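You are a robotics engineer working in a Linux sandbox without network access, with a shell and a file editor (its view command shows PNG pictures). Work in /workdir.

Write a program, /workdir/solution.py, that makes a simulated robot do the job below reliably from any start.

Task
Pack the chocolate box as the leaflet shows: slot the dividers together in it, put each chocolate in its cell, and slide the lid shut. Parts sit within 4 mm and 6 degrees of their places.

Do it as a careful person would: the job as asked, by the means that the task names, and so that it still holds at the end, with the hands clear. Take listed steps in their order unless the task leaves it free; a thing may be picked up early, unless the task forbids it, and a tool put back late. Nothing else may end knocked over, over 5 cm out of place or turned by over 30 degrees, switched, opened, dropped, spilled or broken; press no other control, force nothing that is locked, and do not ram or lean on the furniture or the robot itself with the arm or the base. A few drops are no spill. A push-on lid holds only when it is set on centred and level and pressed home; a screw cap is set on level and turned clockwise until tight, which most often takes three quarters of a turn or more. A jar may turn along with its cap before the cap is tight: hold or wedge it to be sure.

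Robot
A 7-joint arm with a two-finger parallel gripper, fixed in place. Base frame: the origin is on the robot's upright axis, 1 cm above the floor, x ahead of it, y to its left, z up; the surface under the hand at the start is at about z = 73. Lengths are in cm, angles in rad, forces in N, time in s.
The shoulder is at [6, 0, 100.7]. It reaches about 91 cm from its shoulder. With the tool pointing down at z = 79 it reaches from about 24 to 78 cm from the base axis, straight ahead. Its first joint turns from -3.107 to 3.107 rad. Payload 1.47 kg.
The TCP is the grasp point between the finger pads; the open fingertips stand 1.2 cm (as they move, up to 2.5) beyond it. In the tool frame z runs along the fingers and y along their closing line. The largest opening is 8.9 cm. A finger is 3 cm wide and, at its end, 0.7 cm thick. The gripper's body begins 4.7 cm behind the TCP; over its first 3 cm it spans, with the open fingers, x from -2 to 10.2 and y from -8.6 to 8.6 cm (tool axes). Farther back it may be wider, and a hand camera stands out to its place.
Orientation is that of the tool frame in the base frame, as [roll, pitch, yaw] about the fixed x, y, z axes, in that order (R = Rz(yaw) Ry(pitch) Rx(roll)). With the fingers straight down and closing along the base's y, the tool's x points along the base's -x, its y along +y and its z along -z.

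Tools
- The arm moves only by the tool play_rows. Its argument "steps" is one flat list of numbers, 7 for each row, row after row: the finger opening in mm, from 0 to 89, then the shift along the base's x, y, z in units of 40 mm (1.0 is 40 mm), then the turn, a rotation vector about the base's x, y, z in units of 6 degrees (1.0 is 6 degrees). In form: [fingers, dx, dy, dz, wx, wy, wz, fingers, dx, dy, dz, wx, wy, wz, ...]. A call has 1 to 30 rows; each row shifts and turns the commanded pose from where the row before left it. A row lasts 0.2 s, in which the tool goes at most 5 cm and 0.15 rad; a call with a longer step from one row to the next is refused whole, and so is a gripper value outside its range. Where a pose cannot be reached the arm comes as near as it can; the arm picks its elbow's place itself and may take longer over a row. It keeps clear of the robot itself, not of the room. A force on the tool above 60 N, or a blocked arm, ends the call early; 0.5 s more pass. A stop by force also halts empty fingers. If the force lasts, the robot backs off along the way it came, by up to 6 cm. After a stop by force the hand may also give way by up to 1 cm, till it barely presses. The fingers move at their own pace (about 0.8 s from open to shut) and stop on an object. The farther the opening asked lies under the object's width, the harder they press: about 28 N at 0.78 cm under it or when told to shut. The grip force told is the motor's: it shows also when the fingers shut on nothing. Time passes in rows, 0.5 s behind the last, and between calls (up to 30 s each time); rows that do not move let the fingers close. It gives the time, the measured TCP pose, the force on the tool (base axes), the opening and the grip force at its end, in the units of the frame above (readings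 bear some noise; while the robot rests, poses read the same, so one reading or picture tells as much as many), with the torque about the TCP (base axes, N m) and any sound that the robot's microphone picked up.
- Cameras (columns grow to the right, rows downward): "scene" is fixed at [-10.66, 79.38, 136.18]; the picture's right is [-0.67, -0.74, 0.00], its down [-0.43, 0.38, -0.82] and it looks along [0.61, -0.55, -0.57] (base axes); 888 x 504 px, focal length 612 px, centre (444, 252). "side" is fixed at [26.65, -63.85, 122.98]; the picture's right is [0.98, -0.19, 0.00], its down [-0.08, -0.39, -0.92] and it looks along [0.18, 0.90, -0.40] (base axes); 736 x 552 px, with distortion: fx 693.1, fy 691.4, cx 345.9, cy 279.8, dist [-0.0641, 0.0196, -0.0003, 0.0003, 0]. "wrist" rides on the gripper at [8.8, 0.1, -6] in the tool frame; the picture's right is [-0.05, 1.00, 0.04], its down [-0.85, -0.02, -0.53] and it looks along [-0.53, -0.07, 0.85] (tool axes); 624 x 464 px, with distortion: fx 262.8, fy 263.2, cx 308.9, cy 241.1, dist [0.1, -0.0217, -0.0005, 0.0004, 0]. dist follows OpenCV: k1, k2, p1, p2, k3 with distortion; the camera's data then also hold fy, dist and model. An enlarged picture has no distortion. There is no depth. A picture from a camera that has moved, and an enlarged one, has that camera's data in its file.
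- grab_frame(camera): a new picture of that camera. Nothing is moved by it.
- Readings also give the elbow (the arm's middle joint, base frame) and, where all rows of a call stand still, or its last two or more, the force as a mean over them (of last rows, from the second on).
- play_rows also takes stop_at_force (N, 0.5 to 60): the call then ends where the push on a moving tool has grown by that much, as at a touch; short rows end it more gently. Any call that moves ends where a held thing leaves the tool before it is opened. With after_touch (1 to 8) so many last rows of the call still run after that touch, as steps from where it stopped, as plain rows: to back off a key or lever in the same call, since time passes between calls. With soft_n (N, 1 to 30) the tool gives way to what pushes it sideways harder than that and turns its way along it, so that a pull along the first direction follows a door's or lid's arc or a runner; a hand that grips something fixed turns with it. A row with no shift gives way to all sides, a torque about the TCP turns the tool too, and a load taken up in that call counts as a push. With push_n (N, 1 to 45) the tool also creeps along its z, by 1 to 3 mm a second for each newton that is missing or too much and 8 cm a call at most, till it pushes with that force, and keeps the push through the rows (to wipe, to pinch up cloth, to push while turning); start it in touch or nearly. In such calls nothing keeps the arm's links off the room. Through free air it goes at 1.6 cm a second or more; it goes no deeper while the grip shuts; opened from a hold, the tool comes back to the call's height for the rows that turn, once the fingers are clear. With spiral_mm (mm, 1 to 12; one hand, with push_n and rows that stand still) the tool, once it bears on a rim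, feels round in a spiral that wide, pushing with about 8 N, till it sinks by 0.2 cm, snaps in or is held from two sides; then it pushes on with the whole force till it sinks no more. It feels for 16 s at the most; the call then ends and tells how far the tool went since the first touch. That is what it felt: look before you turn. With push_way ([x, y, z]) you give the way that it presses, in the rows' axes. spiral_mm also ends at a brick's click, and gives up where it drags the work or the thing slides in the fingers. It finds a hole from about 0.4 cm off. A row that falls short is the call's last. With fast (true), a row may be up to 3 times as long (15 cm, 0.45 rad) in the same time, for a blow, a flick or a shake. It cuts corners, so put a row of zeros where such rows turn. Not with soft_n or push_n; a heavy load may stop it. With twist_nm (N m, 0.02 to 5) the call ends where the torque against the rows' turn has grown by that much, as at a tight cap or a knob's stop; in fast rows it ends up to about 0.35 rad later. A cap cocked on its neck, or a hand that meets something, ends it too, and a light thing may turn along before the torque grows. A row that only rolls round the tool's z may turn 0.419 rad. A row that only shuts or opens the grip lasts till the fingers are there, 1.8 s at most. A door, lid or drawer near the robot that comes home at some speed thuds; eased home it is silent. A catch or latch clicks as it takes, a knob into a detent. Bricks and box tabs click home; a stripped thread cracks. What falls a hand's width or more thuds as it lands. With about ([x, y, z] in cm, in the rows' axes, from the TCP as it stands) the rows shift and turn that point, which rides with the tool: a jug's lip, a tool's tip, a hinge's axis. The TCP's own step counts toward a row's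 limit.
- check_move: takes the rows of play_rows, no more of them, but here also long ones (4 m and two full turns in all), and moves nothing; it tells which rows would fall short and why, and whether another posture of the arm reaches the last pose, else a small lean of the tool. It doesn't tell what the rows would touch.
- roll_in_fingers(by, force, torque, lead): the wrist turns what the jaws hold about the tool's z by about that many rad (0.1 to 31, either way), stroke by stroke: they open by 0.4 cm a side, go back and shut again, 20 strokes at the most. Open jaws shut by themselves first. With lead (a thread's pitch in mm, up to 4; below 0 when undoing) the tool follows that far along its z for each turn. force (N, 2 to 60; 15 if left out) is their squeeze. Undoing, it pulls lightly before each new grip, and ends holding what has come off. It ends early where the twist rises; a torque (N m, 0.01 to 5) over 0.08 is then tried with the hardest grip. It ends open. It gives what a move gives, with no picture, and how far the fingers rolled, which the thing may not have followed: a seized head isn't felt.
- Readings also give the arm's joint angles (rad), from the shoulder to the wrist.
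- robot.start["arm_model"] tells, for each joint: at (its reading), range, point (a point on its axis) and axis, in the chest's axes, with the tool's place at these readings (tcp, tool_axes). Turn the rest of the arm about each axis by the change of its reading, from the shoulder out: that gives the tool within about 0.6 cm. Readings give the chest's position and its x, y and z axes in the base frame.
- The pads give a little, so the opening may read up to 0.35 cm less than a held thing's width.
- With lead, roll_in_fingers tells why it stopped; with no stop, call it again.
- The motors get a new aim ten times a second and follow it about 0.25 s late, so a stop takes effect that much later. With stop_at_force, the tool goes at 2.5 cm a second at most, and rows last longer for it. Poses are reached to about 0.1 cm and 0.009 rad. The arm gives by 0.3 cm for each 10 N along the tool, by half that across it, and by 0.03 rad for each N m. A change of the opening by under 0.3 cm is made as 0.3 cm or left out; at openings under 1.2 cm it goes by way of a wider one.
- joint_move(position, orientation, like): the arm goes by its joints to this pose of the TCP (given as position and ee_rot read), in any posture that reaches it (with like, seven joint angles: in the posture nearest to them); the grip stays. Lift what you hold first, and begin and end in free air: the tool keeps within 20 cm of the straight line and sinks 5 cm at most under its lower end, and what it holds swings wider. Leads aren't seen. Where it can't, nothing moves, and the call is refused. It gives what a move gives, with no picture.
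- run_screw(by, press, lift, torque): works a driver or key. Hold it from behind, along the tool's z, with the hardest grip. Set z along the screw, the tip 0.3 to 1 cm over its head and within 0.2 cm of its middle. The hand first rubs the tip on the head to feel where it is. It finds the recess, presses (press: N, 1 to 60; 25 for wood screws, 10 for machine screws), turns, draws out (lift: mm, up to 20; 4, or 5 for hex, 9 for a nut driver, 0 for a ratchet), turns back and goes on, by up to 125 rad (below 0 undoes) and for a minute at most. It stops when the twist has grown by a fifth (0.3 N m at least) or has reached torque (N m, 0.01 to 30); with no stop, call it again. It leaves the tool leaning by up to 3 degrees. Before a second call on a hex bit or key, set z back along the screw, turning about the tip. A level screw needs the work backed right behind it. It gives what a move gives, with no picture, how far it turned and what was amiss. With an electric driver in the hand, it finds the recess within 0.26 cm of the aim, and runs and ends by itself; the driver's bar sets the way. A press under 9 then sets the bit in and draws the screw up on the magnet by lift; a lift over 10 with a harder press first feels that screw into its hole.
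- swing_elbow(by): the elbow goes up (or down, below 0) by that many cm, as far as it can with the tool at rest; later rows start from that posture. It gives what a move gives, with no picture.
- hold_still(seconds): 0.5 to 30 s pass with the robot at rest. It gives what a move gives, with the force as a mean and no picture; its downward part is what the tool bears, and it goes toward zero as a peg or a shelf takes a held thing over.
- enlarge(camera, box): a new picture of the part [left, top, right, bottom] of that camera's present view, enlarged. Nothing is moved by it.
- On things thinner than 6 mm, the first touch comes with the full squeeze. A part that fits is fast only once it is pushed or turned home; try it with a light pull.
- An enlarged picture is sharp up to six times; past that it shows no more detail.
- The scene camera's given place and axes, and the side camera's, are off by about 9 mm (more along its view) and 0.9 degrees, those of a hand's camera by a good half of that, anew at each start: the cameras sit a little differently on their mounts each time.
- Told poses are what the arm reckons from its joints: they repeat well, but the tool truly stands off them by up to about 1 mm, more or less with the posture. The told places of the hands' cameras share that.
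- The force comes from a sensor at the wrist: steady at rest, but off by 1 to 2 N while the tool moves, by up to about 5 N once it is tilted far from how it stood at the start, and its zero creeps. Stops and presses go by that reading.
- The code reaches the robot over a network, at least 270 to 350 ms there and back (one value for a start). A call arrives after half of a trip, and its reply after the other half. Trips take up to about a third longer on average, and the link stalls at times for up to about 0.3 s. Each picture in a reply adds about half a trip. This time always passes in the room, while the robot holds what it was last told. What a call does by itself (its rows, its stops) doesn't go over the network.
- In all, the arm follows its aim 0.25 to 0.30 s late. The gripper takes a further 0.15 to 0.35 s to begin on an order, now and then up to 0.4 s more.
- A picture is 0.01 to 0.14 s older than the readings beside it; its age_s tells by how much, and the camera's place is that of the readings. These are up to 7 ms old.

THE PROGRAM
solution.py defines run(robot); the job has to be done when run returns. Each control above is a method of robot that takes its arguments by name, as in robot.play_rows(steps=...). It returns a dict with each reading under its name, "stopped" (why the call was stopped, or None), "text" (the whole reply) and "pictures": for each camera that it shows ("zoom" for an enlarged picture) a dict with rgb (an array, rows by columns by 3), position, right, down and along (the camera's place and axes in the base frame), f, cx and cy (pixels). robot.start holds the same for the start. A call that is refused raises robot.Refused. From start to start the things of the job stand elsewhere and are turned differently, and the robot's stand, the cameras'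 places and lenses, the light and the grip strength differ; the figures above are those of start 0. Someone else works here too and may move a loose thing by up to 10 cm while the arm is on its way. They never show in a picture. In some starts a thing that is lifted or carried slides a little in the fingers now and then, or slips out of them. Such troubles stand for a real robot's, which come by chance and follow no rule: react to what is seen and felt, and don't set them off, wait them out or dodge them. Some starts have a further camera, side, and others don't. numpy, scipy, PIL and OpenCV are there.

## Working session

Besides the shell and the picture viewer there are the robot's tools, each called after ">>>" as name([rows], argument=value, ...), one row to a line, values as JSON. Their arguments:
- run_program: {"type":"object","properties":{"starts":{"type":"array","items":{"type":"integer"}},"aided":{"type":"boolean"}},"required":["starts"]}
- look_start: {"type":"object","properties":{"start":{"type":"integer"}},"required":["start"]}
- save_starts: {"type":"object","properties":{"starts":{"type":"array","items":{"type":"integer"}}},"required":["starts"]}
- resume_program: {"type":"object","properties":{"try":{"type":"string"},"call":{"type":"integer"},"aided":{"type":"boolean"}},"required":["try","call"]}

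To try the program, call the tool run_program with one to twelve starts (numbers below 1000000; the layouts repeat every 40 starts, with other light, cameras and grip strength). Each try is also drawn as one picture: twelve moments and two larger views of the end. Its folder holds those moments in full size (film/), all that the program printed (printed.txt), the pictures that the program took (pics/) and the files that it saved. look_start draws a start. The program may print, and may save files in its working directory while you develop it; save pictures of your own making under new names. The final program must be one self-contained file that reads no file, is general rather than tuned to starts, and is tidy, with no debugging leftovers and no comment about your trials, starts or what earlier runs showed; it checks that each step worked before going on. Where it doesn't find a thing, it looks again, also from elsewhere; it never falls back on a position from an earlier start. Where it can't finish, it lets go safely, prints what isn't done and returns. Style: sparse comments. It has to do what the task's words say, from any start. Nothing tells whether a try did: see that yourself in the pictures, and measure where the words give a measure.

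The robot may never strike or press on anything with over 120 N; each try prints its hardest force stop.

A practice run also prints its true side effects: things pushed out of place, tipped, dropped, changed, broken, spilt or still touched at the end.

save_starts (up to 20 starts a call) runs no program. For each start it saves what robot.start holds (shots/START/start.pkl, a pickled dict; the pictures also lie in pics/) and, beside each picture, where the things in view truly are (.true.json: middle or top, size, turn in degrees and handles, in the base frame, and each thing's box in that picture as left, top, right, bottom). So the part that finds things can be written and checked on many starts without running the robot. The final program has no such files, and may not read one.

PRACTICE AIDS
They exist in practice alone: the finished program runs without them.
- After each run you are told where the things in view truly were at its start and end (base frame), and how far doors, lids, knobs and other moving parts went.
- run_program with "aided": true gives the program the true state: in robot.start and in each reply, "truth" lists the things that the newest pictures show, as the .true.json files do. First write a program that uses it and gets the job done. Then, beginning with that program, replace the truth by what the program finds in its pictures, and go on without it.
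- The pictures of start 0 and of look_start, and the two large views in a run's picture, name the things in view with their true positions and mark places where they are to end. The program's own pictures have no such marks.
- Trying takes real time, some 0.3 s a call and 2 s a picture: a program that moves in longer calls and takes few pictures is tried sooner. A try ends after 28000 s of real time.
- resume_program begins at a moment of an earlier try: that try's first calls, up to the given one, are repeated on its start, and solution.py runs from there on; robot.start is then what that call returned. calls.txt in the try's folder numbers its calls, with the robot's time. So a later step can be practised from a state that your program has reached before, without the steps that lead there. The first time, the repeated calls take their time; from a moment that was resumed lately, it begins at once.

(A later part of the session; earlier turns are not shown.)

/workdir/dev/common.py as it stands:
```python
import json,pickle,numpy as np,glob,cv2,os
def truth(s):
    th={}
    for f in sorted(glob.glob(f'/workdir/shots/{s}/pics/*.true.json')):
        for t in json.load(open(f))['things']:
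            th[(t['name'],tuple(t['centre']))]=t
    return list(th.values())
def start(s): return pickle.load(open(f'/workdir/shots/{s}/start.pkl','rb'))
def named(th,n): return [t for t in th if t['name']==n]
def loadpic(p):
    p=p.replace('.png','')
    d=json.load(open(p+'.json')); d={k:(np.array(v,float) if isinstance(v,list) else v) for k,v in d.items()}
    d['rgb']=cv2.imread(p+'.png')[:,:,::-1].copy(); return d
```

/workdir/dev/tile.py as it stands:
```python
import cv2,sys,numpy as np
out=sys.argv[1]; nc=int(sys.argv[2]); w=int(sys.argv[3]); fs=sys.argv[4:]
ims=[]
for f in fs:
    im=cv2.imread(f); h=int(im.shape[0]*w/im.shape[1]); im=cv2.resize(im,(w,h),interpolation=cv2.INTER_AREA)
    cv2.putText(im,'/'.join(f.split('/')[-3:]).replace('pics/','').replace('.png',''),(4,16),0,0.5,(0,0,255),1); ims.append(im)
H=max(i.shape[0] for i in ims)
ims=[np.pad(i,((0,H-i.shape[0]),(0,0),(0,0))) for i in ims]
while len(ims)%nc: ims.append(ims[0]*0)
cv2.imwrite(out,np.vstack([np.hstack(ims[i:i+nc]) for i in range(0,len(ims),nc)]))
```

View /workdir/viz/m.png

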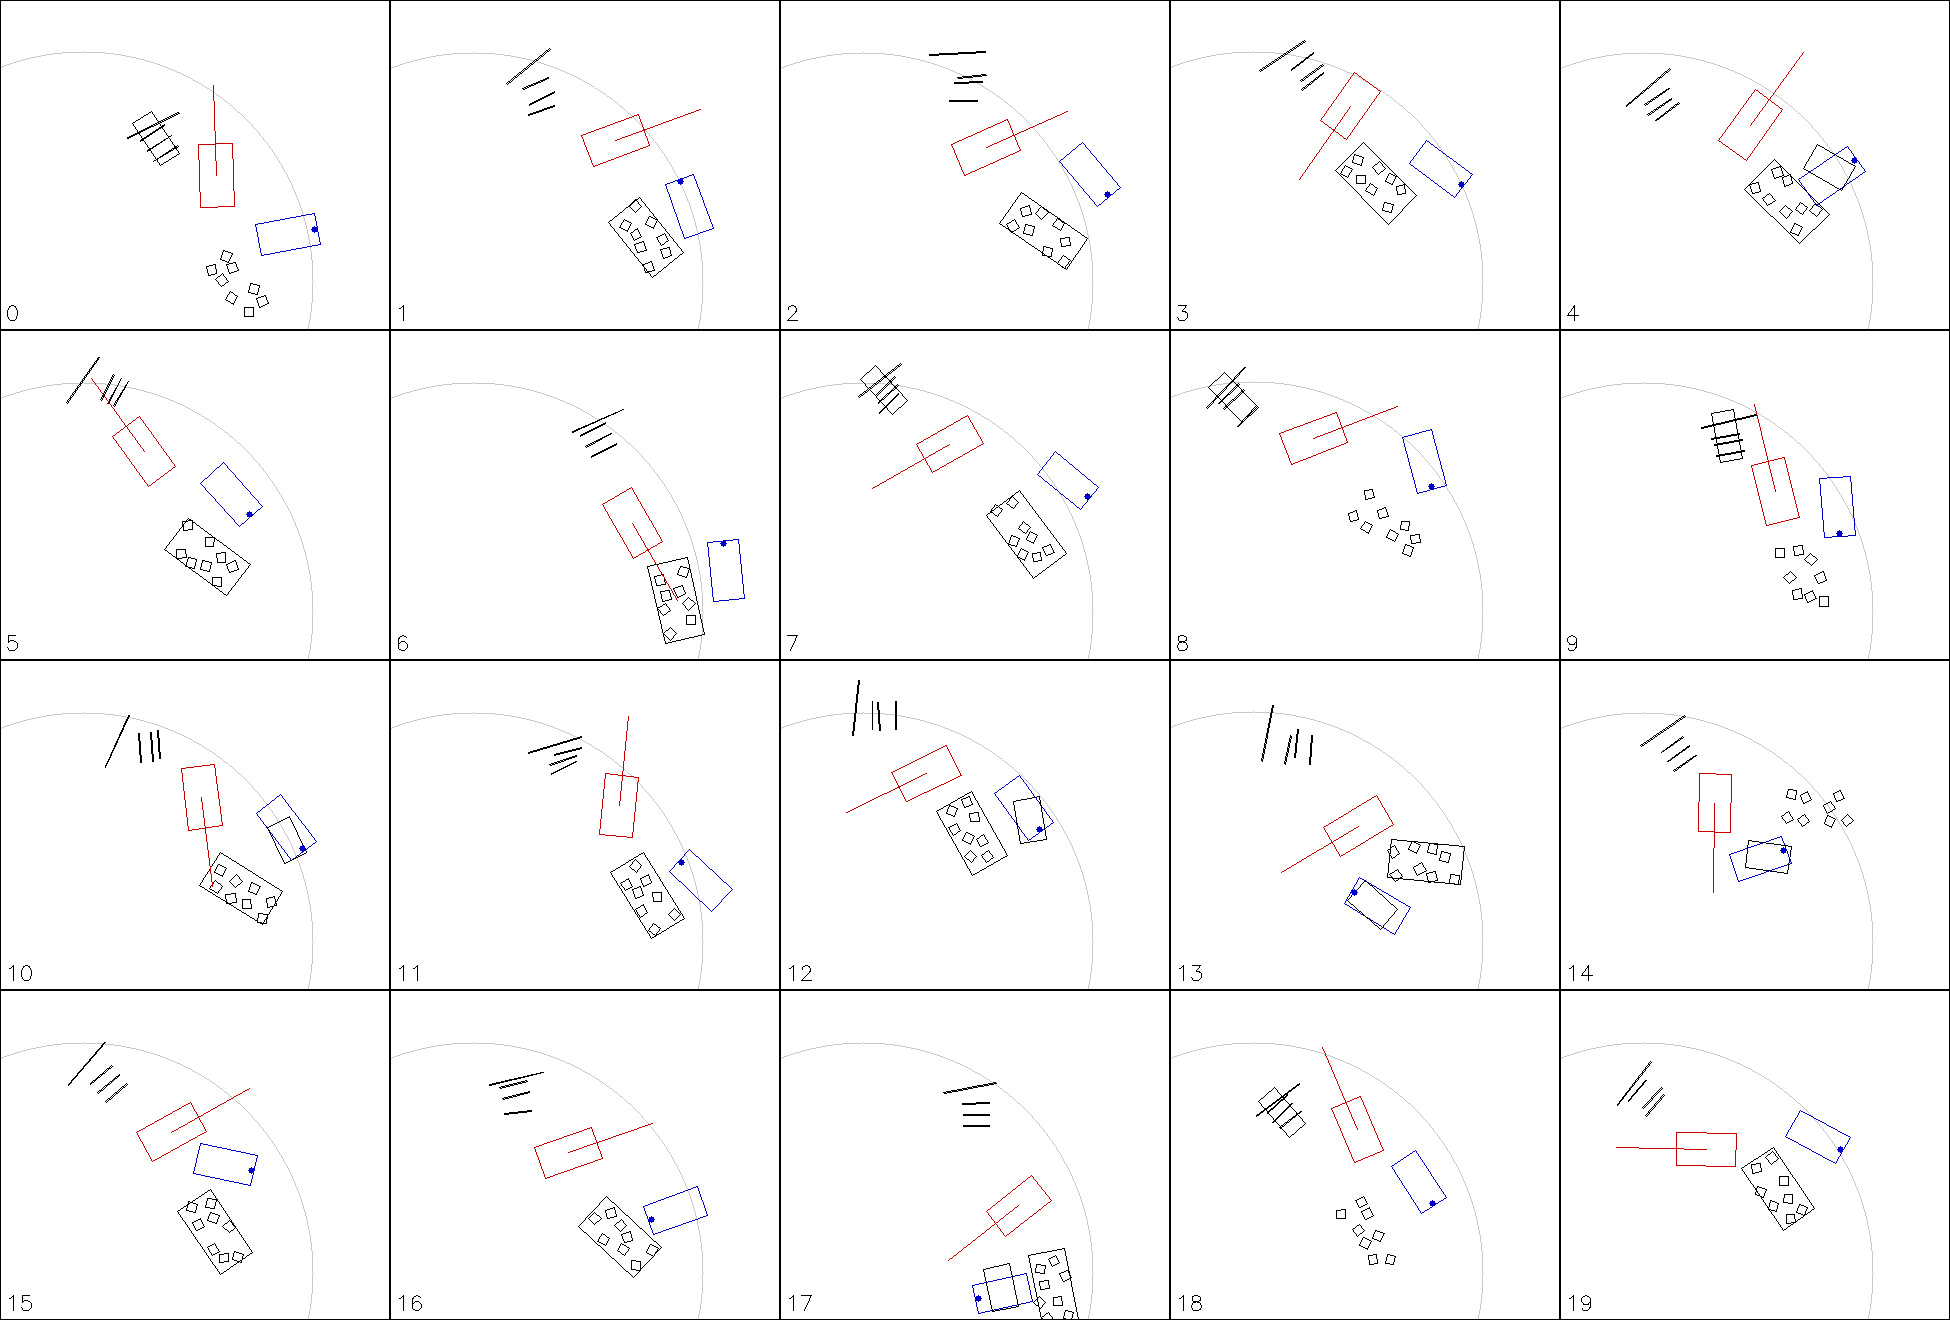

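```bash
cd /workdir; R=runs/004_start0/pics; python3 dev/tile.py viz/m.png 3 640 $R/022_zoom.png $R/029_zoom.png $R/036_zoom.png $R/023_wrist.png $R/030_wrist.png $R/037_wrist.png
```

```text
(no output)
```

View /workdir/viz/m.png

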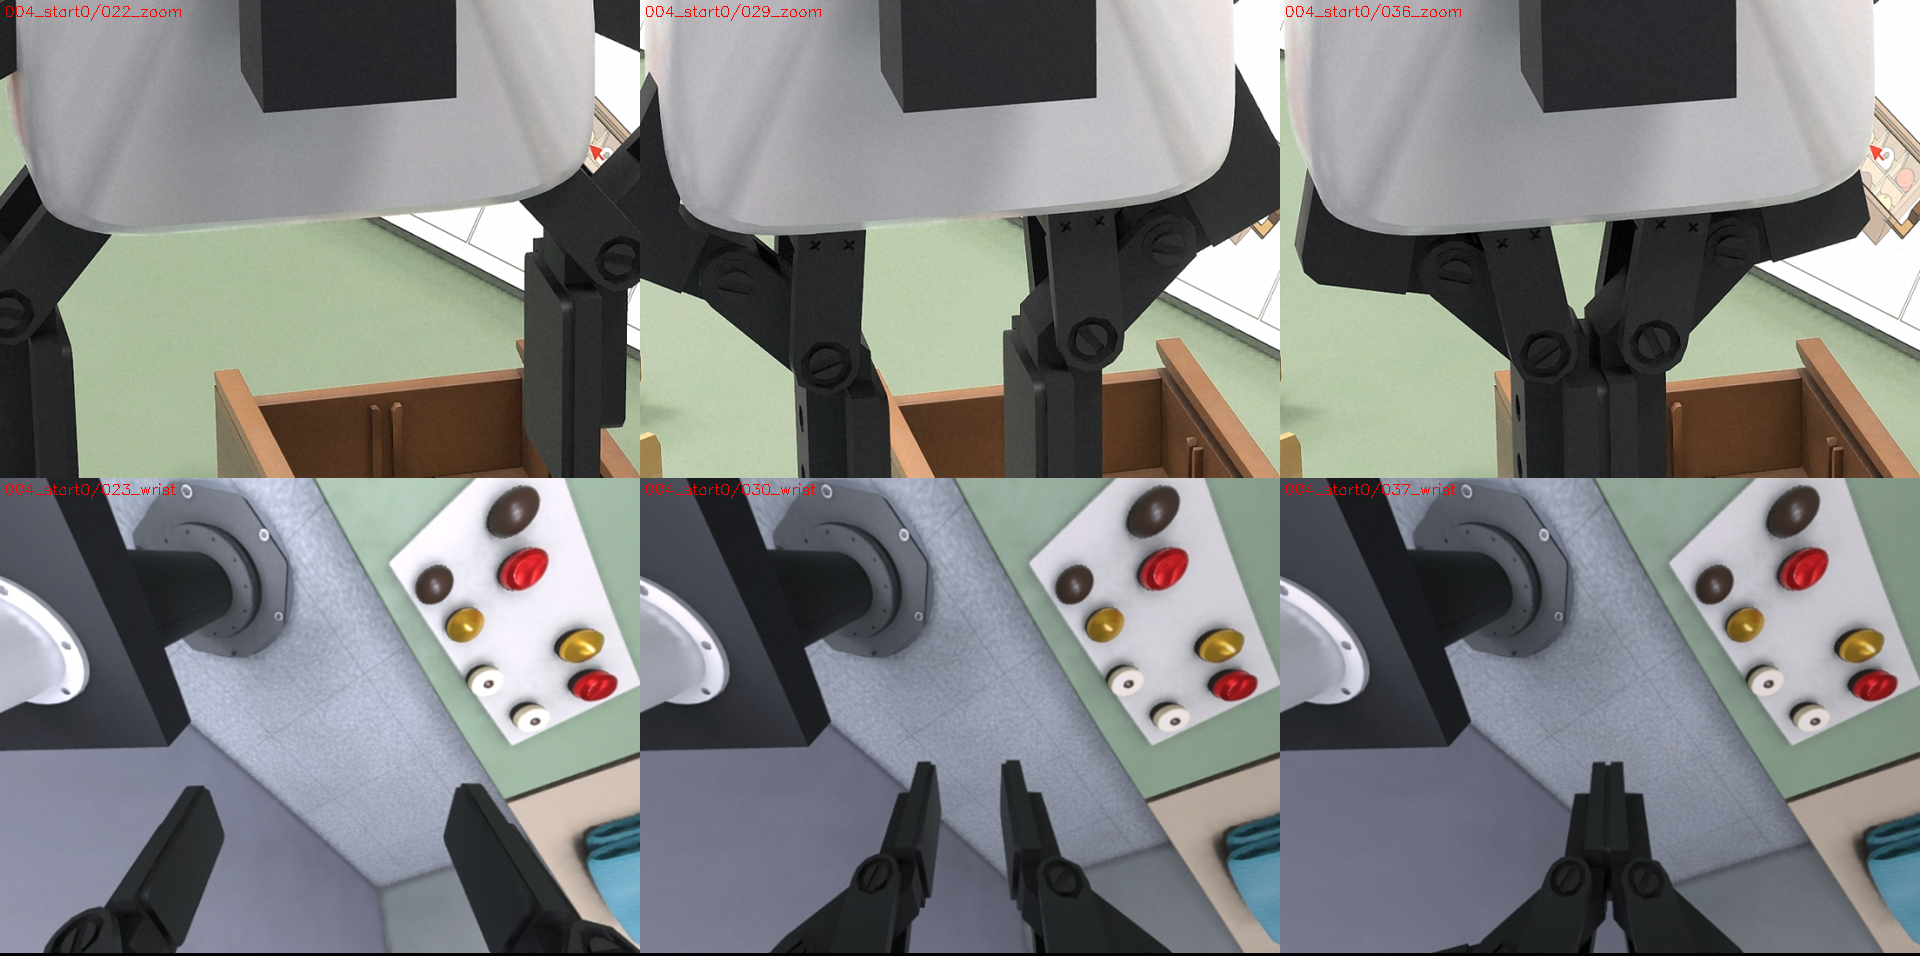

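```bash
cd /workdir; mkdir -p src exp; cat > src/a_base.py <<'E'
"""Packs the chocolate box: dividers, chocolates as the leaflet's chart shows, then the lid."""
import itertools
import math

import cv2
import numpy as np
from scipy import ndimage
from scipy.optimize import least_squares, linear_sum_assignment
from scipy.spatial.transform import Rotation

X, Y, Z = np.eye(3)
DEG = math.pi / 180


class Trouble(Exception):
    """A step that could not be done."""


# ---------------------------------------------------------------- geometry

def vec(*values):
    return np.array(values, float)


def unit(v):
    return v / (np.linalg.norm(v, axis=-1, keepdims=True) + 1e-12)


def norm(v):
    return float(np.linalg.norm(v))


def wrap(angle, period=2 * math.pi):
    return (angle + period / 2) % period - period / 2


def heading(v):
    return math.atan2(v[1], v[0])


def toward(angle):
    return vec(math.cos(angle), math.sin(angle), 0)


def turn(rotvec):
    return cv2.Rodrigues(np.asarray(rotvec, float))[0]


def turn_of(matrix):
    return Rotation.from_matrix(matrix).as_rotvec()


class Pose:
    """A rigid placement; `a @ b` chains placements and `a(points)` maps points."""

    def __init__(self, p=(0, 0, 0), R=np.eye(3)):
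        self.p, self.R = np.array(p, float), np.array(R, float)

    def __matmul__(self, other):
        return Pose(self(other.p), self.R @ other.R)

    def __call__(self, points):
        return np.asarray(points, float) @ self.R.T + self.p

    def inv(self):
        return Pose(-self.p @ self.R, self.R.T)

    def moved(self, shift):
        return Pose(self.p + shift, self.R)

    def nudged(self, six):
        return Pose(self.p + six[:3], turn(six[3:6]) @ self.R)

    def gap(self, other):
        return norm(self.p - other.p), norm(turn_of(self.R @ other.R.T))

    @property
    def yaw(self):
        return heading(self.R[:, 0])

    @property
    def tilt(self):
        return math.acos(min(1.0, abs(self.R[2, 2])))


def level(p, yaw):
    return Pose(p, turn(Z * yaw))


def pointing_down(yaw):
    return turn(Z * yaw) @ np.diag([1.0, -1.0, -1.0])
E
cat > exp/lib0.py <<'E'

import pickle
class Arm0:
    def __init__(s,robot):
        s.robot=robot; s.note(robot.start); s.aim=s.pose; s.grip=min(8.9,s.last['opening']+0.03); s.sh=vec(6,0,100.7); s.log=[]
    def note(s,r):
        s.last=r; s.pose=Pose(r['position'],Rotation.from_euler('xyz',r['ee_rot']).as_matrix()); return r
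    def play(s,poses,grip=None,**k):
        if grip is not None: s.grip=grip
        for i in range(0,len(poses),30):
            rows=[]
            for q in poses[i:i+30]:
                rows+=[s.grip*10,*((q.p-s.aim.p)/4),*(turn_of(q.R@s.aim.R.T)/(6*DEG))]; s.aim=q
            r=s.note(s.robot.play_rows(steps=[float(v) for v in rows],**k))
            if r['stopped']:
                print('STOP',r['text'].split('\n')[0][:300],r['stopped'],np.round(s.pose.p,2),r['force']); s.aim=s.pose; break
        return r
    def line(s,goal,step=2.0,rest=1,**k):
        a=s.aim; d,t=a.gap(goal); n=max(1,int(math.ceil(max(d/step,t/0.12))))
        w=turn_of(goal.R@a.R.T)
        return s.play([Pose(a.p+(goal.p-a.p)*i/n,turn(w*i/n)@a.R) for i in range(1,n+1)]+[goal]*rest,**k)
    def cyl(s,q):
        d=q.p-s.sh; az=heading(d); R=turn(-Z*az)@q.R
        ax=np.cross(-Z,R[:,2]); lean=unit(ax)*math.atan2(norm(ax),-R[2,2])
        return np.r_[norm(d[:2]),az,q.p[2],heading((turn(-lean)@R)[:,0]),lean[:2]]
    def uncyl(s,c):
        p=s.sh+c[0]*toward(c[1]); p[2]=c[2]
        return Pose(p,turn(Z*c[1])@turn([c[4],c[5],0])@pointing_down(c[3]))
    def swing(s,goal,rest=2,step=4.5,**k):
        a,b=s.cyl(s.aim),s.cyl(goal); n=1
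        while True:
            P=[s.uncyl(a+(b-a)*i/n) for i in range(n+1)]
            g=np.array([p.gap(q) for p,q in zip(P,P[1:])]).max(0)
            if g[0]<step and g[1]<0.145: break
            n+=1
        return s.play(P[1:]+[goal]*rest,**k)
    def jaws(s,w): return s.play([s.aim],grip=w)
    def err(s,tag=''):
        print(tag,'err',np.round(s.pose.p-s.aim.p,2),np.round(turn_of(s.pose.R@s.aim.R.T),3),'p',np.round(s.pose.p,2),'F',s.last.get('mean force',s.last['force']),'T',s.last['torque'],'o',s.last['opening'],s.last['finger_force'],'q',s.last['joint angles'][2],s.last['joint angles'][6],{k:v for k,v in s.last.items() if k not in KNOWN})
    def shot(s,tag,cam='wrist',box=None):
        r=s.robot.grab_frame(camera=cam) if box is None else s.robot.enlarge(camera=cam,box=[int(v) for v in box])
        pic=list(r['pictures'].values())[0]
        s.log.append(dict(tag=tag,cam=cam,pic=pic,p=s.pose.p,R=s.pose.R,opening=s.last['opening'],truth=r.get('truth'),q=s.last['joint angles']))
        cv2.imwrite('x%02d_%s.jpg'%(len(s.log)-1,tag),pic['rgb'][:,:,::-1])
        return r
    def zoom(s,tag,cam,pt,size):
        c=s.cams[cam]; d=np.array(pt)-c['position']; z=d@c['along']
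        u=c['cx']+c['f']*(d@c['right'])/z; v=c['cy']+c['f']*(d@c['down'])/z; h=c['f']*size/z/2; H,W=c['rgb'].shape[:2]
        u=np.clip(u,h,W-h); v=np.clip(v,h*H/W,H-h*H/W)
        return s.shot(tag,cam,[u-h,v-h*H/W,u+h,v+h*H/W])
    def save(s): pickle.dump(s.log,open('log.pkl','wb'))
KNOWN=['stopped', 'text', 'time', 'position', 'ee_rot', 'force','mean force', 'torque', 'opening', 'finger_force', 'joint angles', 'elbow', "joints allow a turn about the tool's z of", 'chest position', 'chest axes', 'truth', 'pictures']
def viewpose(T,dist,yaw,pitch=0.0,roll=0.0,off=18*DEG):
    R=pointing_down(yaw)@turn(Y*pitch)@turn(X*roll)
    return Pose(T-R@(vec(8.8,0,-6)+dist*vec(-math.sin(off),0,math.cos(off))),R)
def named(th,n): return [t for t in th if t['name']==n]
def show(r,*names):
    print('   truth',[(t['name'][:9],t['centre'],t['yaw'],t['tilt']) for t in r['truth'] if any(n in t['name'] for n in names)])
E
cat > exp/e1.py <<'E'

def run(robot):
    a=Arm0(robot); a.cams=robot.start['pictures']; th=robot.start['truth']
    B=vec(*named(th,'chocolate box')[0]['centre']); az=heading(B-a.sh)
    for phi,dist,pitch,roll in [(150,20,0,0),(90,20,-20,0),(45,22,0,0),(0,20,20,0),(0,30,10,0),(-45,20,0,0),(-90,20,-20,0),(-150,20,-15,0),(-90,18,20,0)]:
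        a.swing(viewpose(B,dist,az+phi*DEG,pitch*DEG,roll*DEG)); a.err('view')
        a.shot('box'); a.shot('boxz',box=[110,20,510,320])
    L=vec(*named(th,'sliding lid')[0]['centre']); az=heading(L-a.sh)
    for phi,dist,pitch,roll in [(-140,20,-10,0),(-70,20,0,0),(0,20,20,0),(90,20,-10,0)]:
        a.swing(viewpose(L,dist,az+phi*DEG,pitch*DEG,roll*DEG)); a.err('view')
        a.shot('lidz',box=[110,20,510,320])
    C=vec(54.8,-0.5,75); az=heading(C-a.sh)
    for phi,dist,pitch,roll in [(90,22,0,0),(0,22,20,0),(-130,22,-15,0)]:
        a.swing(viewpose(C,dist,az+phi*DEG,pitch*DEG,roll*DEG)); a.err('view')
        a.shot('chocz',box=[110,20,510,320])
    q=Pose([40,18,92],pointing_down(-100*DEG))
    a.swing(q)
    for o in (8.9,5.5,3.2,1.2,0):
        a.jaws(o); a.zoom('finger','side',q.p+[0,0,1],14); a.zoom('finger','scene',q.p+[0,0,1],18); a.shot('fingerw',box=[150,224,470,464] if o>4 else [230,250,390,370])
    a.jaws(8.9)
    rng=np.random.default_rng(0)
    for i in range(6):
        g=q.nudged(np.r_[rng.normal(0,1,3),rng.normal(0,.02,3)])
        a.line(g.moved(Z*0.9),rest=2); a.err('coarse')
        a.line(g,step=0.3,rest=2); a.err('  fine')
    D=vec(28.7,44.9,75); az=heading(D-a.sh)
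    for phi,dist,pitch,roll in [(-120,18,-15,0),(-30,18,20,0),(60,18,-15,0),(140,18,0,0)]:
        a.swing(viewpose(D,dist,az+phi*DEG,pitch*DEG,roll*DEG)); a.err('view')
        a.shot('divz',box=[110,20,510,320])
    a.save()
E
cat src/a_base.py exp/lib0.py exp/e1.py > solution.py
```

```text
(no output)
```

>>> run_program(starts=[0], aided=true)

```text
start 0: the program ran to its end; ended at 117 s after 83 calls; force stops 0; side effects: none; picture: runs/005_start0/film.png
truly, at the start (base frame, cm): chocolate box middle [47.6, 33.3, 75.4], turned 92.0 degrees; long divider middle [27.9, 48.8, 75.0], turned 26.0 degrees; short divider middle [27.7, 46.5, 75.0], turned -147.0 degrees; short divider middle [29.8, 43.3, 75.0], turned -147.0 degrees; short divider middle [31.8, 40.1, 75.0], turned -147.0 degrees; dark chocolate truffle middle [46.1, 3.8, 74.9], turned 101.0 degrees; gold foil praline middle [49.3, 0.5, 75.1], turned -51.0 degrees; white chocolate praline middle [52.4, -5.0, 74.7], turned -31.0 degrees; red foil praline middle [52.6, 4.4, 74.8], turned 17.0 degrees; white chocolate praline middle [57.8, -9.4, 74.7], turned 179.0 degrees; red foil praline middle [62.0, -6.0, 74.8], turned -158.0 degrees; dark chocolate truffle middle [50.7, 8.0, 74.9], turned -112.0 degrees; gold foil praline middle [59.4, -2.1, 75.1], turned -102.0 degrees; sliding lid middle [69.9, 14.8, 75.0], turned 11.0 degrees; divider block middle [28.7, 44.9, 73.8], turned -57.0 degrees
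truly, at the end (base frame, cm): chocolate box middle [47.6, 33.3, 75.4], turned 92.0 degrees; long divider middle [27.9, 48.8, 75.0], turned 26.0 degrees; short divider middle [27.7, 46.5, 75.0], turned -147.0 degrees; short divider middle [29.8, 43.3, 75.0], turned -147.0 degrees; short divider middle [31.8, 40.1, 75.0], turned -147.0 degrees; dark chocolate truffle middle [46.1, 3.8, 74.9], turned 101.0 degrees; gold foil praline middle [49.3, 0.5, 75.1], turned -51.0 degrees; white chocolate praline middle [52.4, -5.0, 74.7], turned -31.0 degrees; red foil praline middle [52.6, 4.4, 74.8], turned 17.0 degrees; white chocolate praline middle [57.8, -9.4, 74.7], turned 179.0 degrees; red foil praline middle [62.0, -6.0, 74.8], turned -158.0 degrees; dark chocolate truffle middle [50.7, 8.0, 74.9], turned -112.0 degrees; gold foil praline middle [59.4, -2.1, 75.1], turned -102.0 degrees; sliding lid middle [69.9, 14.8, 75.0], turned 11.0 degrees; divider block middle [28.7, 44.9, 73.8], turned -57.0 degrees; chocolate box leaflet middle [65.7, 56.0, 85.3], turned -68.0 degrees
0.038 {}
view err [ 0.1  -0.05 -0.08] [-0.002  0.    -0.   ] p [53.64 -2.01 89.85] F [-0.03, -0.2, 0.12] T [0.07, 0.0, 0.02] o 8.87 0.1 q -0.061 1.934 {}
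coarse err [ 0.15  0.   -0.09] [0.005 0.001 0.   ] p [40.28 17.87 93.45] F [-0.08, -0.16, 0.28] T [0.02, 0.01, -0.02] o 8.87 0.2 q 0.182 2.173 {}
  fine err [ 0.15 -0.05 -0.09] [0.005 0.001 0.   ] p [40.28 17.82 92.55] F [0.13, -0.19, 0.08] T [0.03, 0.01, 0.0] o 8.87 0.1 q 0.183 2.173 {}
coarse err [ 0.14  0.03 -0.15] [ 0.002  0.001 -0.002] p [41.44 18.98 92.05] F [0.26, -0.02, 0.02] T [0.02, 0.0, -0.01] o 8.87 0.0 q 0.211 2.236 {}
  fine err [ 0.12 -0.02 -0.13] [ 0.002  0.001 -0.002] p [41.42 18.93 91.17] F [0.11, -0.19, 0.05] T [0.03, 0.02, -0.01] o 8.87 0.1 q 0.213 2.238 {}
coarse err [ 0.16 -0.05 -0.14] [ 0.    -0.     0.003] p [37.83 17.73 91.51] F [-0.08, -0.19, 0.01] T [0.03, 0.03, -0.01] o 8.87 0.1 q 0.211 2.218 {}
  fine err [ 0.17 -0.03 -0.08] [-0.002 -0.     0.003] p [37.84 17.75 90.67] F [0.1, -0.11, 0.07] T [0.02, 0.01, -0.01] o 8.87 0.0 q 0.213 2.22 {}
coarse err [ 0.17 -0.05 -0.1 ] [ 0.004 -0.002  0.001] p [40.58 18.99 92.67] F [0.1, -0.1, 0.16] T [0.03, 0.01, -0.01] o 8.87 0.1 q 0.192 2.171 {}
  fine err [ 0.14 -0.05 -0.18] [ 0.004 -0.002  0.001] p [40.55 18.99 91.69] F [0.17, -0.12, -0.06] T [0.04, 0.01, 0.0] o 8.87 0.0 q 0.195 2.171 {}
coarse err [ 0.11 -0.04 -0.08] [ 0.006  0.001 -0.003] p [41.01 18.05 92.08] F [0.01, -0.38, 0.08] T [0.03, 0.01, 0.0] o 8.87 0.2 q 0.201 2.199 {}
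  fine err [ 0.14 -0.06 -0.11] [ 0.006  0.001 -0.003] p [41.04 18.03 91.15] F [0.24, -0.16, 0.09] T [0.03, 0.04, -0.01] o 8.87 0.0 q 0.202 2.201 {}
coarse err [ 0.14  0.04 -0.09] [ 0.002 -0.001  0.001] p [39.13 17.83 92.65] F [-0.07, -0.25, 0.16] T [0.06, 0.04, -0.02] o 8.87 0.1 q 0.19 2.164 {}
  fine err [ 0.12 -0.02 -0.13] [ 0.002 -0.001  0.001] p [39.11 17.77 91.71] F [0.13, -0.03, 0.02] T [0.02, 0.0, -0.01] o 8.87 0.0 q 0.194 2.164 {}
view err [ 0.09  0.   -0.09] [-0.003  0.002 -0.004] p [28.65 45.11 86.49] F [-0.31, 0.65, -0.22] T [0.04, -0.03, 0.0] o 8.87 0.1 q 0.463 1.855 {}
view err [ 0.11  0.01 -0.21] [-0.002  0.001 -0.002] p [23.08 41.16 84.13] F [-0.2, -0.41, 0.03] T [0.09, -0.01, 0.02] o 8.87 0.1 q 0.538 1.14 {}
view err [ 0.17 -0.05 -0.12] [-0.002  0.003 -0.001] p [29.01 44.64 86.46] F [0.29, -0.31, 0.35] T [0.05, 0.04, -0.02] o 8.87 0.1 q 0.646 -0.661 {}
view err [ 0.12 -0.02 -0.18] [-0.001 -0.002 -0.003] p [31.8  46.15 85.94] F [0.09, -0.03, -0.03] T [0.04, -0.01, 0.0] o 8.87 0.0 q 0.923 -2.149 {}
```

```bash
cd /workdir; head -16 runs/005_start0/printed.txt | cut -c1-170; ls runs/005_start0 | tr '\n' ' '; R=runs/005_start0; python3 dev/tile.py viz/m.png 3 624 $R/x0[01357]_box*.jpg $R/x1[1357]_boxz.jpg
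```

```text
view err [ 0.05 -0.01 -0.08] [ 0.003  0.003 -0.005] p [50.24 33.69 88.34] F [0.58, 0.17, -0.16] T [0.01, -0.03, -0.01] o 8.87 0.1 q -0.202 -2.702 {}
view err [-0.03  0.01 -0.11] [ 0.002 -0.003  0.   ] p [46.33 34.86 88.42] F [0.21, -0.23, 0.32] T [0.06, 0.05, -0.02] o 8.87 0.0 q -0.435 -1.295 {}
view err [ 0.03  0.03 -0.1 ] [ 0.     0.001 -0.001] p [47.41 31.34 90.22] F [-0.21, 0.01, 0.08] T [0.02, 0.0, -0.01] o 8.87 0.0 q -0.517 -0.922 {}
view err [-0.06 -0.04 -0.04] [ 0.001  0.001 -0.   ] p [42.14 28.94 86.7 ] F [-0.24, -0.3, 0.17] T [0.04, -0.04, 0.01] o 8.87 0.0 q -0.538 0.047 {}
view err [-0.04 -0.04 -0.12] [ 0.     0.002 -0.003] p [44.87 31.1  97.55] F [-0.28, -0.44, 0.62] T [0.02, 0.02, 0.01] o 8.87 0.1 q -0.506 0.019 {}
view err [ 0.02 -0.04 -0.12] [0.002 0.003 0.002] p [45.02 33.55 88.3 ] F [0.04, -0.08, -0.28] T [0.02, -0.01, 0.0] o 8.87 0.1 q -0.579 0.675 {}
view err [ 0.03  0.   -0.06] [-0.     0.    -0.001] p [48.87 31.75 88.47] F [-0.3, 0.05, -0.1] T [0.01, -0.06, -0.01] o 8.87 0.1 q -0.627 1.026 {}
view err [-0.01  0.   -0.06] [ 0.002 -0.     0.001] p [47.28 32.52 88.6 ] F [-0.23, -0.23, 0.0] T [0.04, -0.03, 0.0] o 8.87 0.0 q -0.848 2.196 {}
view err [ 0.06  0.01 -0.  ] [-0.002 -0.001 -0.003] p [43.38 38.65 84.74] F [0.18, -0.21, 0.32] T [0.01, 0.02, -0.02] o 8.87 0.1 q -0.716 1.792 {}
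view err [ 0.05 -0.   -0.07] [-0.001  0.001 -0.001] p [70.14 15.05 88.21] F [0.35, -0.28, 0.13] T [0.03, -0.03, -0.01] o 8.87 0.0 q -0.723 2.054 {}
view err [ 0.03  0.   -0.05] [-0.001 -0.002 -0.001] p [68.5  17.   87.97] F [0.11, -0.02, 0.0] T [0.0, 0.05, -0.01] o 8.87 0.1 q -0.567 1.045 {}
view err [ 0.03  0.03 -0.06] [-0.001 -0.002 -0.005] p [63.19 13.27 86.28] F [0.05, -0.34, 0.2] T [0.08, 0.02, 0.02] o 8.87 0.2 q -0.365 -0.183 {}
view err [ 0.01 -0.01 -0.08] [-0.001 -0.004 -0.004] p [69.98 14.48 88.2 ] F [0.35, 0.0, 0.31] T [-0.01, 0.03, -0.02] o 8.87 0.1 q -0.155 -1.497 {}
view err [ 0.08 -0.02 -0.16] [ 0.002  0.002 -0.003] p [54.86 -2.52 89.76] F [-0.4, -0.19, -0.09] T [0.03, 0.02, 0.0] o 8.87 0.0 q -0.218 -1.641 {}
view err [ 0.11 -0.01 -0.09] [0.005 0.    0.   ] p [47.93 -0.44 88.25] F [0.15, -0.32, 0.21] T [0.09, 0.0, 0.03] o 8.87 0.0 q -0.117 0.038 {}
view err [ 0.1  -0.05 -0.08] [-0.002  0.    -0.   ] p [53.64 -2.01 89.85] F [-0.03, -0.2, 0.12] T [0.07, 0.0, 0.02] o 8.87 0.1 q -0.061 1.934 {}
calls.txt film film.png log.pkl pics printed.txt solution.py x00_box.jpg x01_boxz.jpg x02_box.jpg x03_boxz.jpg x04_box.jpg x05_boxz.jpg x06_box.jpg x07_boxz.jpg x08_box.jpg x09_boxz.jpg x10_box.jpg x11_boxz.jpg x12_box.jpg x13_boxz.jpg x14_box.jpg x15_boxz.jpg x16_box.jpg x17_boxz.jpg x18_lidz.jpg x19_lidz.jpg x20_lidz.jpg x21_lidz.jpg x22_chocz.jpg x23_chocz.jpg x24_chocz.jpg x25_finger.jpg x26_finger.jpg x27_fingerw.jpg x28_finger.jpg x29_finger.jpg x30_fingerw.jpg x31_finger.jpg x32_finger.jpg x33_fingerw.jpg x34_finger.jpg x35_finger.jpg x36_fingerw.jpg x37_finger.jpg x38_finger.jpg x39_fingerw.jpg x40_divz.jpg x41_divz.jpg x42_divz.jpg x43_divz.jpg 
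```

View /workdir/viz/m.png

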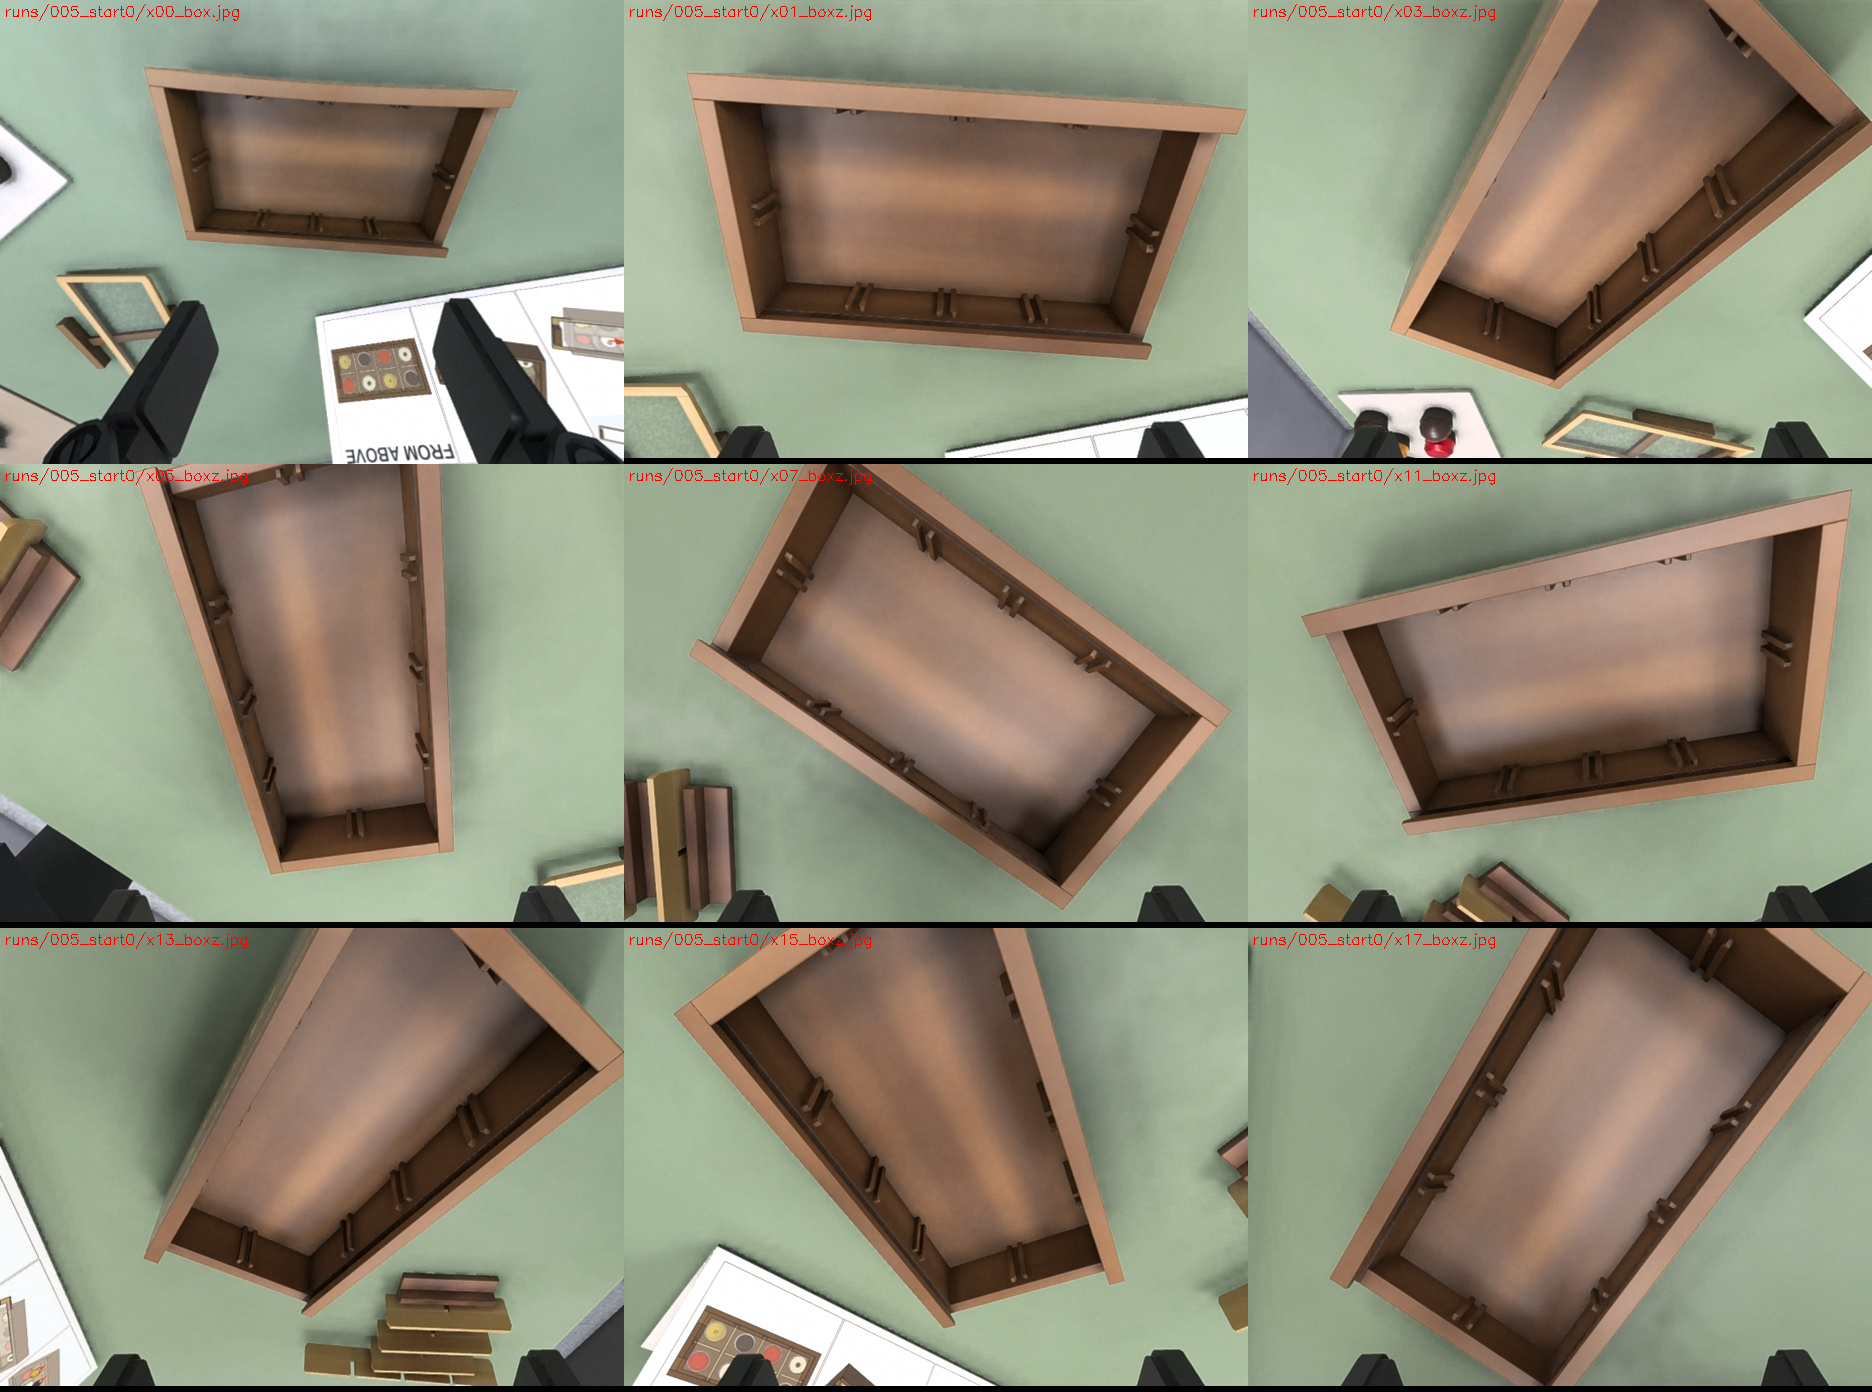

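```bash
cd /workdir; cat > dev/ratios.py <<'E'
from common import *
T=[truth(s) for s in range(40)]
s=np.array([(named(t,'chocolate box')[0]['size'][0]+named(t,'long divider')[0]['size'][0]+named(t,'sliding lid')[0]['size'][0]) for t in T])
Lb=np.array([named(t,'chocolate box')[0]['size'][0] for t in T]); s=s/s.mean()*Lb.mean()/18.8
print(s.min(),s.max())
for n in ['chocolate box','long divider','short divider','sliding lid','dark chocolate truffle','gold foil praline','white chocolate praline','red foil praline','divider block','chocolate box leaflet']:
    v=np.array([np.array(named(t,n)[0]['size'])/k for t,k in zip(T,s) if named(t,n)]); print(n,v.mean(0).round(3),v.std(0).round(3))
E
python3 dev/ratios.py
cat > dev/geo0.py <<'E'
import sys; exec(open('/workdir/src/a_base.py').read())
from common import *
class V:
    def __init__(s,pic):
        s.pic=pic; s.rgb=pic['rgb']; u,_,vt=np.linalg.svd(np.c_[pic['right'],pic['down'],pic['along']]); s.told=Pose(pic['position'],u@vt)
        s.f=vec(pic['f'],pic.get('fy',pic['f'])); s.c=vec(pic['cx'],pic['cy']); s.k=np.array(pic.get('dist',np.zeros(5)),float); s.fix=Pose()
        g=s.rgb.astype(np.float32); s.feat=cv2.GaussianBlur(2*g[...,0]-g[...,1],(0,0),0.7); s.dc=vec(0,0); s.df=1
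    def proj(s,P):
        q=(s.told@s.fix).inv()(P); x,y=q[...,0]/q[...,2],q[...,1]/q[...,2]; r=x*x+y*y; k=s.k; m=1+k[0]*r+k[1]*r*r
        return np.stack([x*m+2*k[2]*x*y+k[3]*(r+2*x*x),y*m+k[2]*(r+2*y*y)+2*k[3]*x*y],-1)*s.f*s.df+s.c+s.dc
    def ray(s,uv):
        n=cv2.undistortPoints(((np.array(uv,float).reshape(-1,1,2)-s.c-s.dc)/s.f/s.df),np.eye(3),s.k).reshape(-1,2); P=s.told@s.fix
        return P.p,np.c_[n,np.ones(len(n))]@P.R.T
def six(v): return Pose(v[:3],turn(v[3:6]))
def edges(g):
    L,W,H,wx,wy,h2=g; a,b=L/2,W/2; E=[]
    for s in(1,-1):
        E+=[((-a,s*b,H),(a-1.2,s*b,H),(0,-s,0)),((-a+wx,s*(b-wy),H),(a-1.2,s*(b-wy),H),(0,s,0))]
    E+=[((-a,-b,H),(-a,b,H),(1,0,0)),((-a+wx,-b+wy,H),(-a+wx,b-wy,H),(-1,0,0)),((a,-b+1.5,h2),(a,b-1.5,h2),(-1,0,0)),((a-wx,-b+1.5,h2),(a-wx,b-1.5,h2),(1,0,0))]
    t=np.linspace(.04,.96,25)[:,None]
    return np.vstack([np.array(p)*(1-t)+np.array(q)*t for p,q,n in E]),np.vstack([np.tile(unit(np.subtract(q,p)),(25,1)) for p,q,n in E]),np.vstack([np.tile(n,(25,1)) for p,q,n in E])
def match(v,P,T,N,rng):
    u=v.proj(P); t=unit(v.proj(P+.01*T)-u); n=np.c_[-t[:,1],t[:,0]]; n*=np.sign(((v.proj(P+.01*N)-u)*n).sum(1))[:,None]
    o=np.arange(-rng-1,rng+1.01,.5); G=(u[:,None,None]+o[None,:,None,None]*n[:,None,None]+np.arange(-2,3)[None,None,:,None]*t[:,None,None]).astype(np.float32)
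    pr=ndimage.map_coordinates(v.feat,[G[...,1],G[...,0]],order=1,cval=np.nan).mean(2); d=pr[:,2:]-pr[:,:-2]; ok=np.isfinite(d).all(1); d=np.nan_to_num(d)
    i=d[:,1:-1].argmax(1)+1; k=np.arange(len(d)); a,b,c=d[k,i-1],d[k,i],d[k,i+1]; ok&=(b>5)&(b>=a)&(b>=c)
    off=o[i+1]+.5*.5*(a-c)/np.minimum(a-2*b+c,-1e-6)
    return u+off[:,None]*n,n,ok
if __name__=='__main__':
  log=pickle.load(open('/workdir/runs/005_start0/log.pkl','rb'))
  for tag in('box','boxz'):
   for free in (0,1):
    vs=[V(l['pic']) for l in log if l['tag']==tag]
    x=np.r_[np.zeros(6),47.6,33.3,73,0,0,92*DEG,19.5,10.65,.75,.75,3.85,0,0,0]
    def state(x):
        for v in vs: v.fix=six(x[:6]); v.dc=x[17:19]*free; v.df=1+x[19]*free
        B=Pose(x[6:9],turn([x[9],x[10],0])@turn(Z*x[11])); P,T,N=edges([x[12],x[13],4.68,x[14],x[15],x[16]]); return B(P),T@B.R.T,N@B.R.T
    x0=x.copy()
    for rng in(20,14,8,4,2,2):
        S=state(x); M=[match(v,*S,rng) for v in vs]
        def res(x):
            P=state(x)[0]; return np.concatenate([((v.proj(P)-m)*n).sum(1)[ok] for v,(m,n,ok) in zip(vs,M)]+[np.repeat((x-x0)[12:],20)*(30 if rng>5 else 0.001)])
        r=least_squares(res,x,loss='cauchy',f_scale=rng/5); x=r.x
    print(tag,free,'fix',x[:6].round(4),'box',x[6:12].round(4),'geo',x[12:17].round(3),'intr',x[17:].round(4),'med',np.median(abs(r.fun)).round(3))
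    P=state(x)[0]; print('   per view',[np.median(abs(((v.proj(P)-m)*n).sum(1)[ok])).round(2).item() for v,(m,n,ok) in zip(vs,M)])
    if not free: np.save('/workdir/dev/x_%s.npy'%tag,x)
  print({k:v for k,v in log[0]['pic'].items() if k!='rgb'},{k:v for k,v in log[1]['pic'].items() if k!='rgb'},log[1]['pic']['rgb'].shape)
E
python3 dev/geo0.py
```

```text
0.9617353907653365 1.037710633581095
chocolate box [18.8   10.259  4.504] [0.025 0.03  0.031]
long divider [17.18   0.299  2.689] [0.022 0.007 0.025]
short divider [8.639 0.299 2.689] [0.028 0.007 0.025]
sliding lid [17.985  9.384  1.927] [0.022 0.036 0.03 ]
dark chocolate truffle [2.814 2.689 2.497] [0.03  0.025 0.027]
gold foil praline [2.814 2.689 2.786] [0.03  0.025 0.025]
white chocolate praline [2.814 2.689 2.016] [0.03  0.025 0.032]
red foil praline [2.814 2.689 2.206] [0.03  0.025 0.031]
divider block [15.149  6.726  1.435] [0.034 0.028 0.023]
chocolate box leaflet [44.501 20.402 28.065] [1.719 0.779 1.068]
box 0 fix [ 0.5128  0.3931  0.1031  0.0072 -0.0082  0.0042] box [ 4.75312e+01  3.33269e+01  7.30026e+01 -1.60000e-03  5.40000e-03
  1.60210e+00] geo [19.467 10.589  0.758  0.758  3.68 ] intr [0. 0. 0.] med 0.19
   per view [0.28, 0.37, 0.24, 0.19, 0.09, 0.37, 0.23, 0.25, 0.18]
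box 1 fix [ 0.506   0.3971  0.0694  0.0061 -0.0096  0.0034] box [ 4.75366e+01  3.33246e+01  7.30134e+01 -1.70000e-03  4.40000e-03
  1.60260e+00] geo [19.537 10.635  0.761  0.762  3.694] intr [-0.5473  0.0879 -0.0035] med 0.17
   per view [0.21, 0.38, 0.23, 0.2, 0.09, 0.34, 0.28, 0.19, 0.18]
boxz 0 fix [ 0.5035  0.3691  0.0855  0.0063 -0.0084  0.0041] box [ 4.75381e+01  3.33238e+01  7.29900e+01 -1.10000e-03  4.40000e-03
  1.60230e+00] geo [19.461 10.603  0.754  0.754  3.704] intr [0. 0. 0.] med 0.248
   per view [0.22, 0.3, 0.28, 0.33, 0.22, 0.47, 0.29, 0.32, 0.2]
boxz 1 fix [ 0.4834  0.4082  0.0448  0.0111 -0.0094  0.0047] box [ 4.75394e+01  3.33186e+01  7.30480e+01 -7.00000e-04  4.50000e-03
  1.60160e+00] geo [19.702 10.741  0.76   0.765  3.715] intr [-0.6116 -2.9522 -0.0118] med 0.2
   per view [0.23, 0.31, 0.22, 0.23, 0.15, 0.37, 0.23, 0.33, 0.2]
{'position': array([41.47, 32.32, 94.44]), 'right': array([-0.0945,  0.9947, -0.0406]), 'down': array([0.841 , 0.1016, 0.5315]), 'along': array([ 0.5328,  0.0161, -0.8461]), 'f': 262.8, 'cx': 308.9, 'cy': 241.1, 'fy': 263.2, 'dist': array([ 0.1   , -0.0217, -0.0005,  0.0004,  0.    ]), 'model': 'radial', 'age_s': 0.051} {'position': array([41.46, 32.32, 94.45]), 'right': array([-0.0945,  0.9947, -0.0405]), 'down': array([0.8411, 0.1015, 0.5314]), 'along': array([ 0.5328,  0.0161, -0.8461]), 'f': 419.5, 'cx': 310.5, 'cy': 333.6, 'age_s': 0.032} (458, 624, 3)
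```

```bash
cd /workdir; R=runs/005_start0; python3 dev/tile.py viz/m.png 3 624 $R/x18*.jpg $R/x20*.jpg $R/x23*.jpg $R/x4[012]*.jpg $R/x31*.jpg $R/x32*.jpg $R/x33*.jpg
```

```text
(no output)
```

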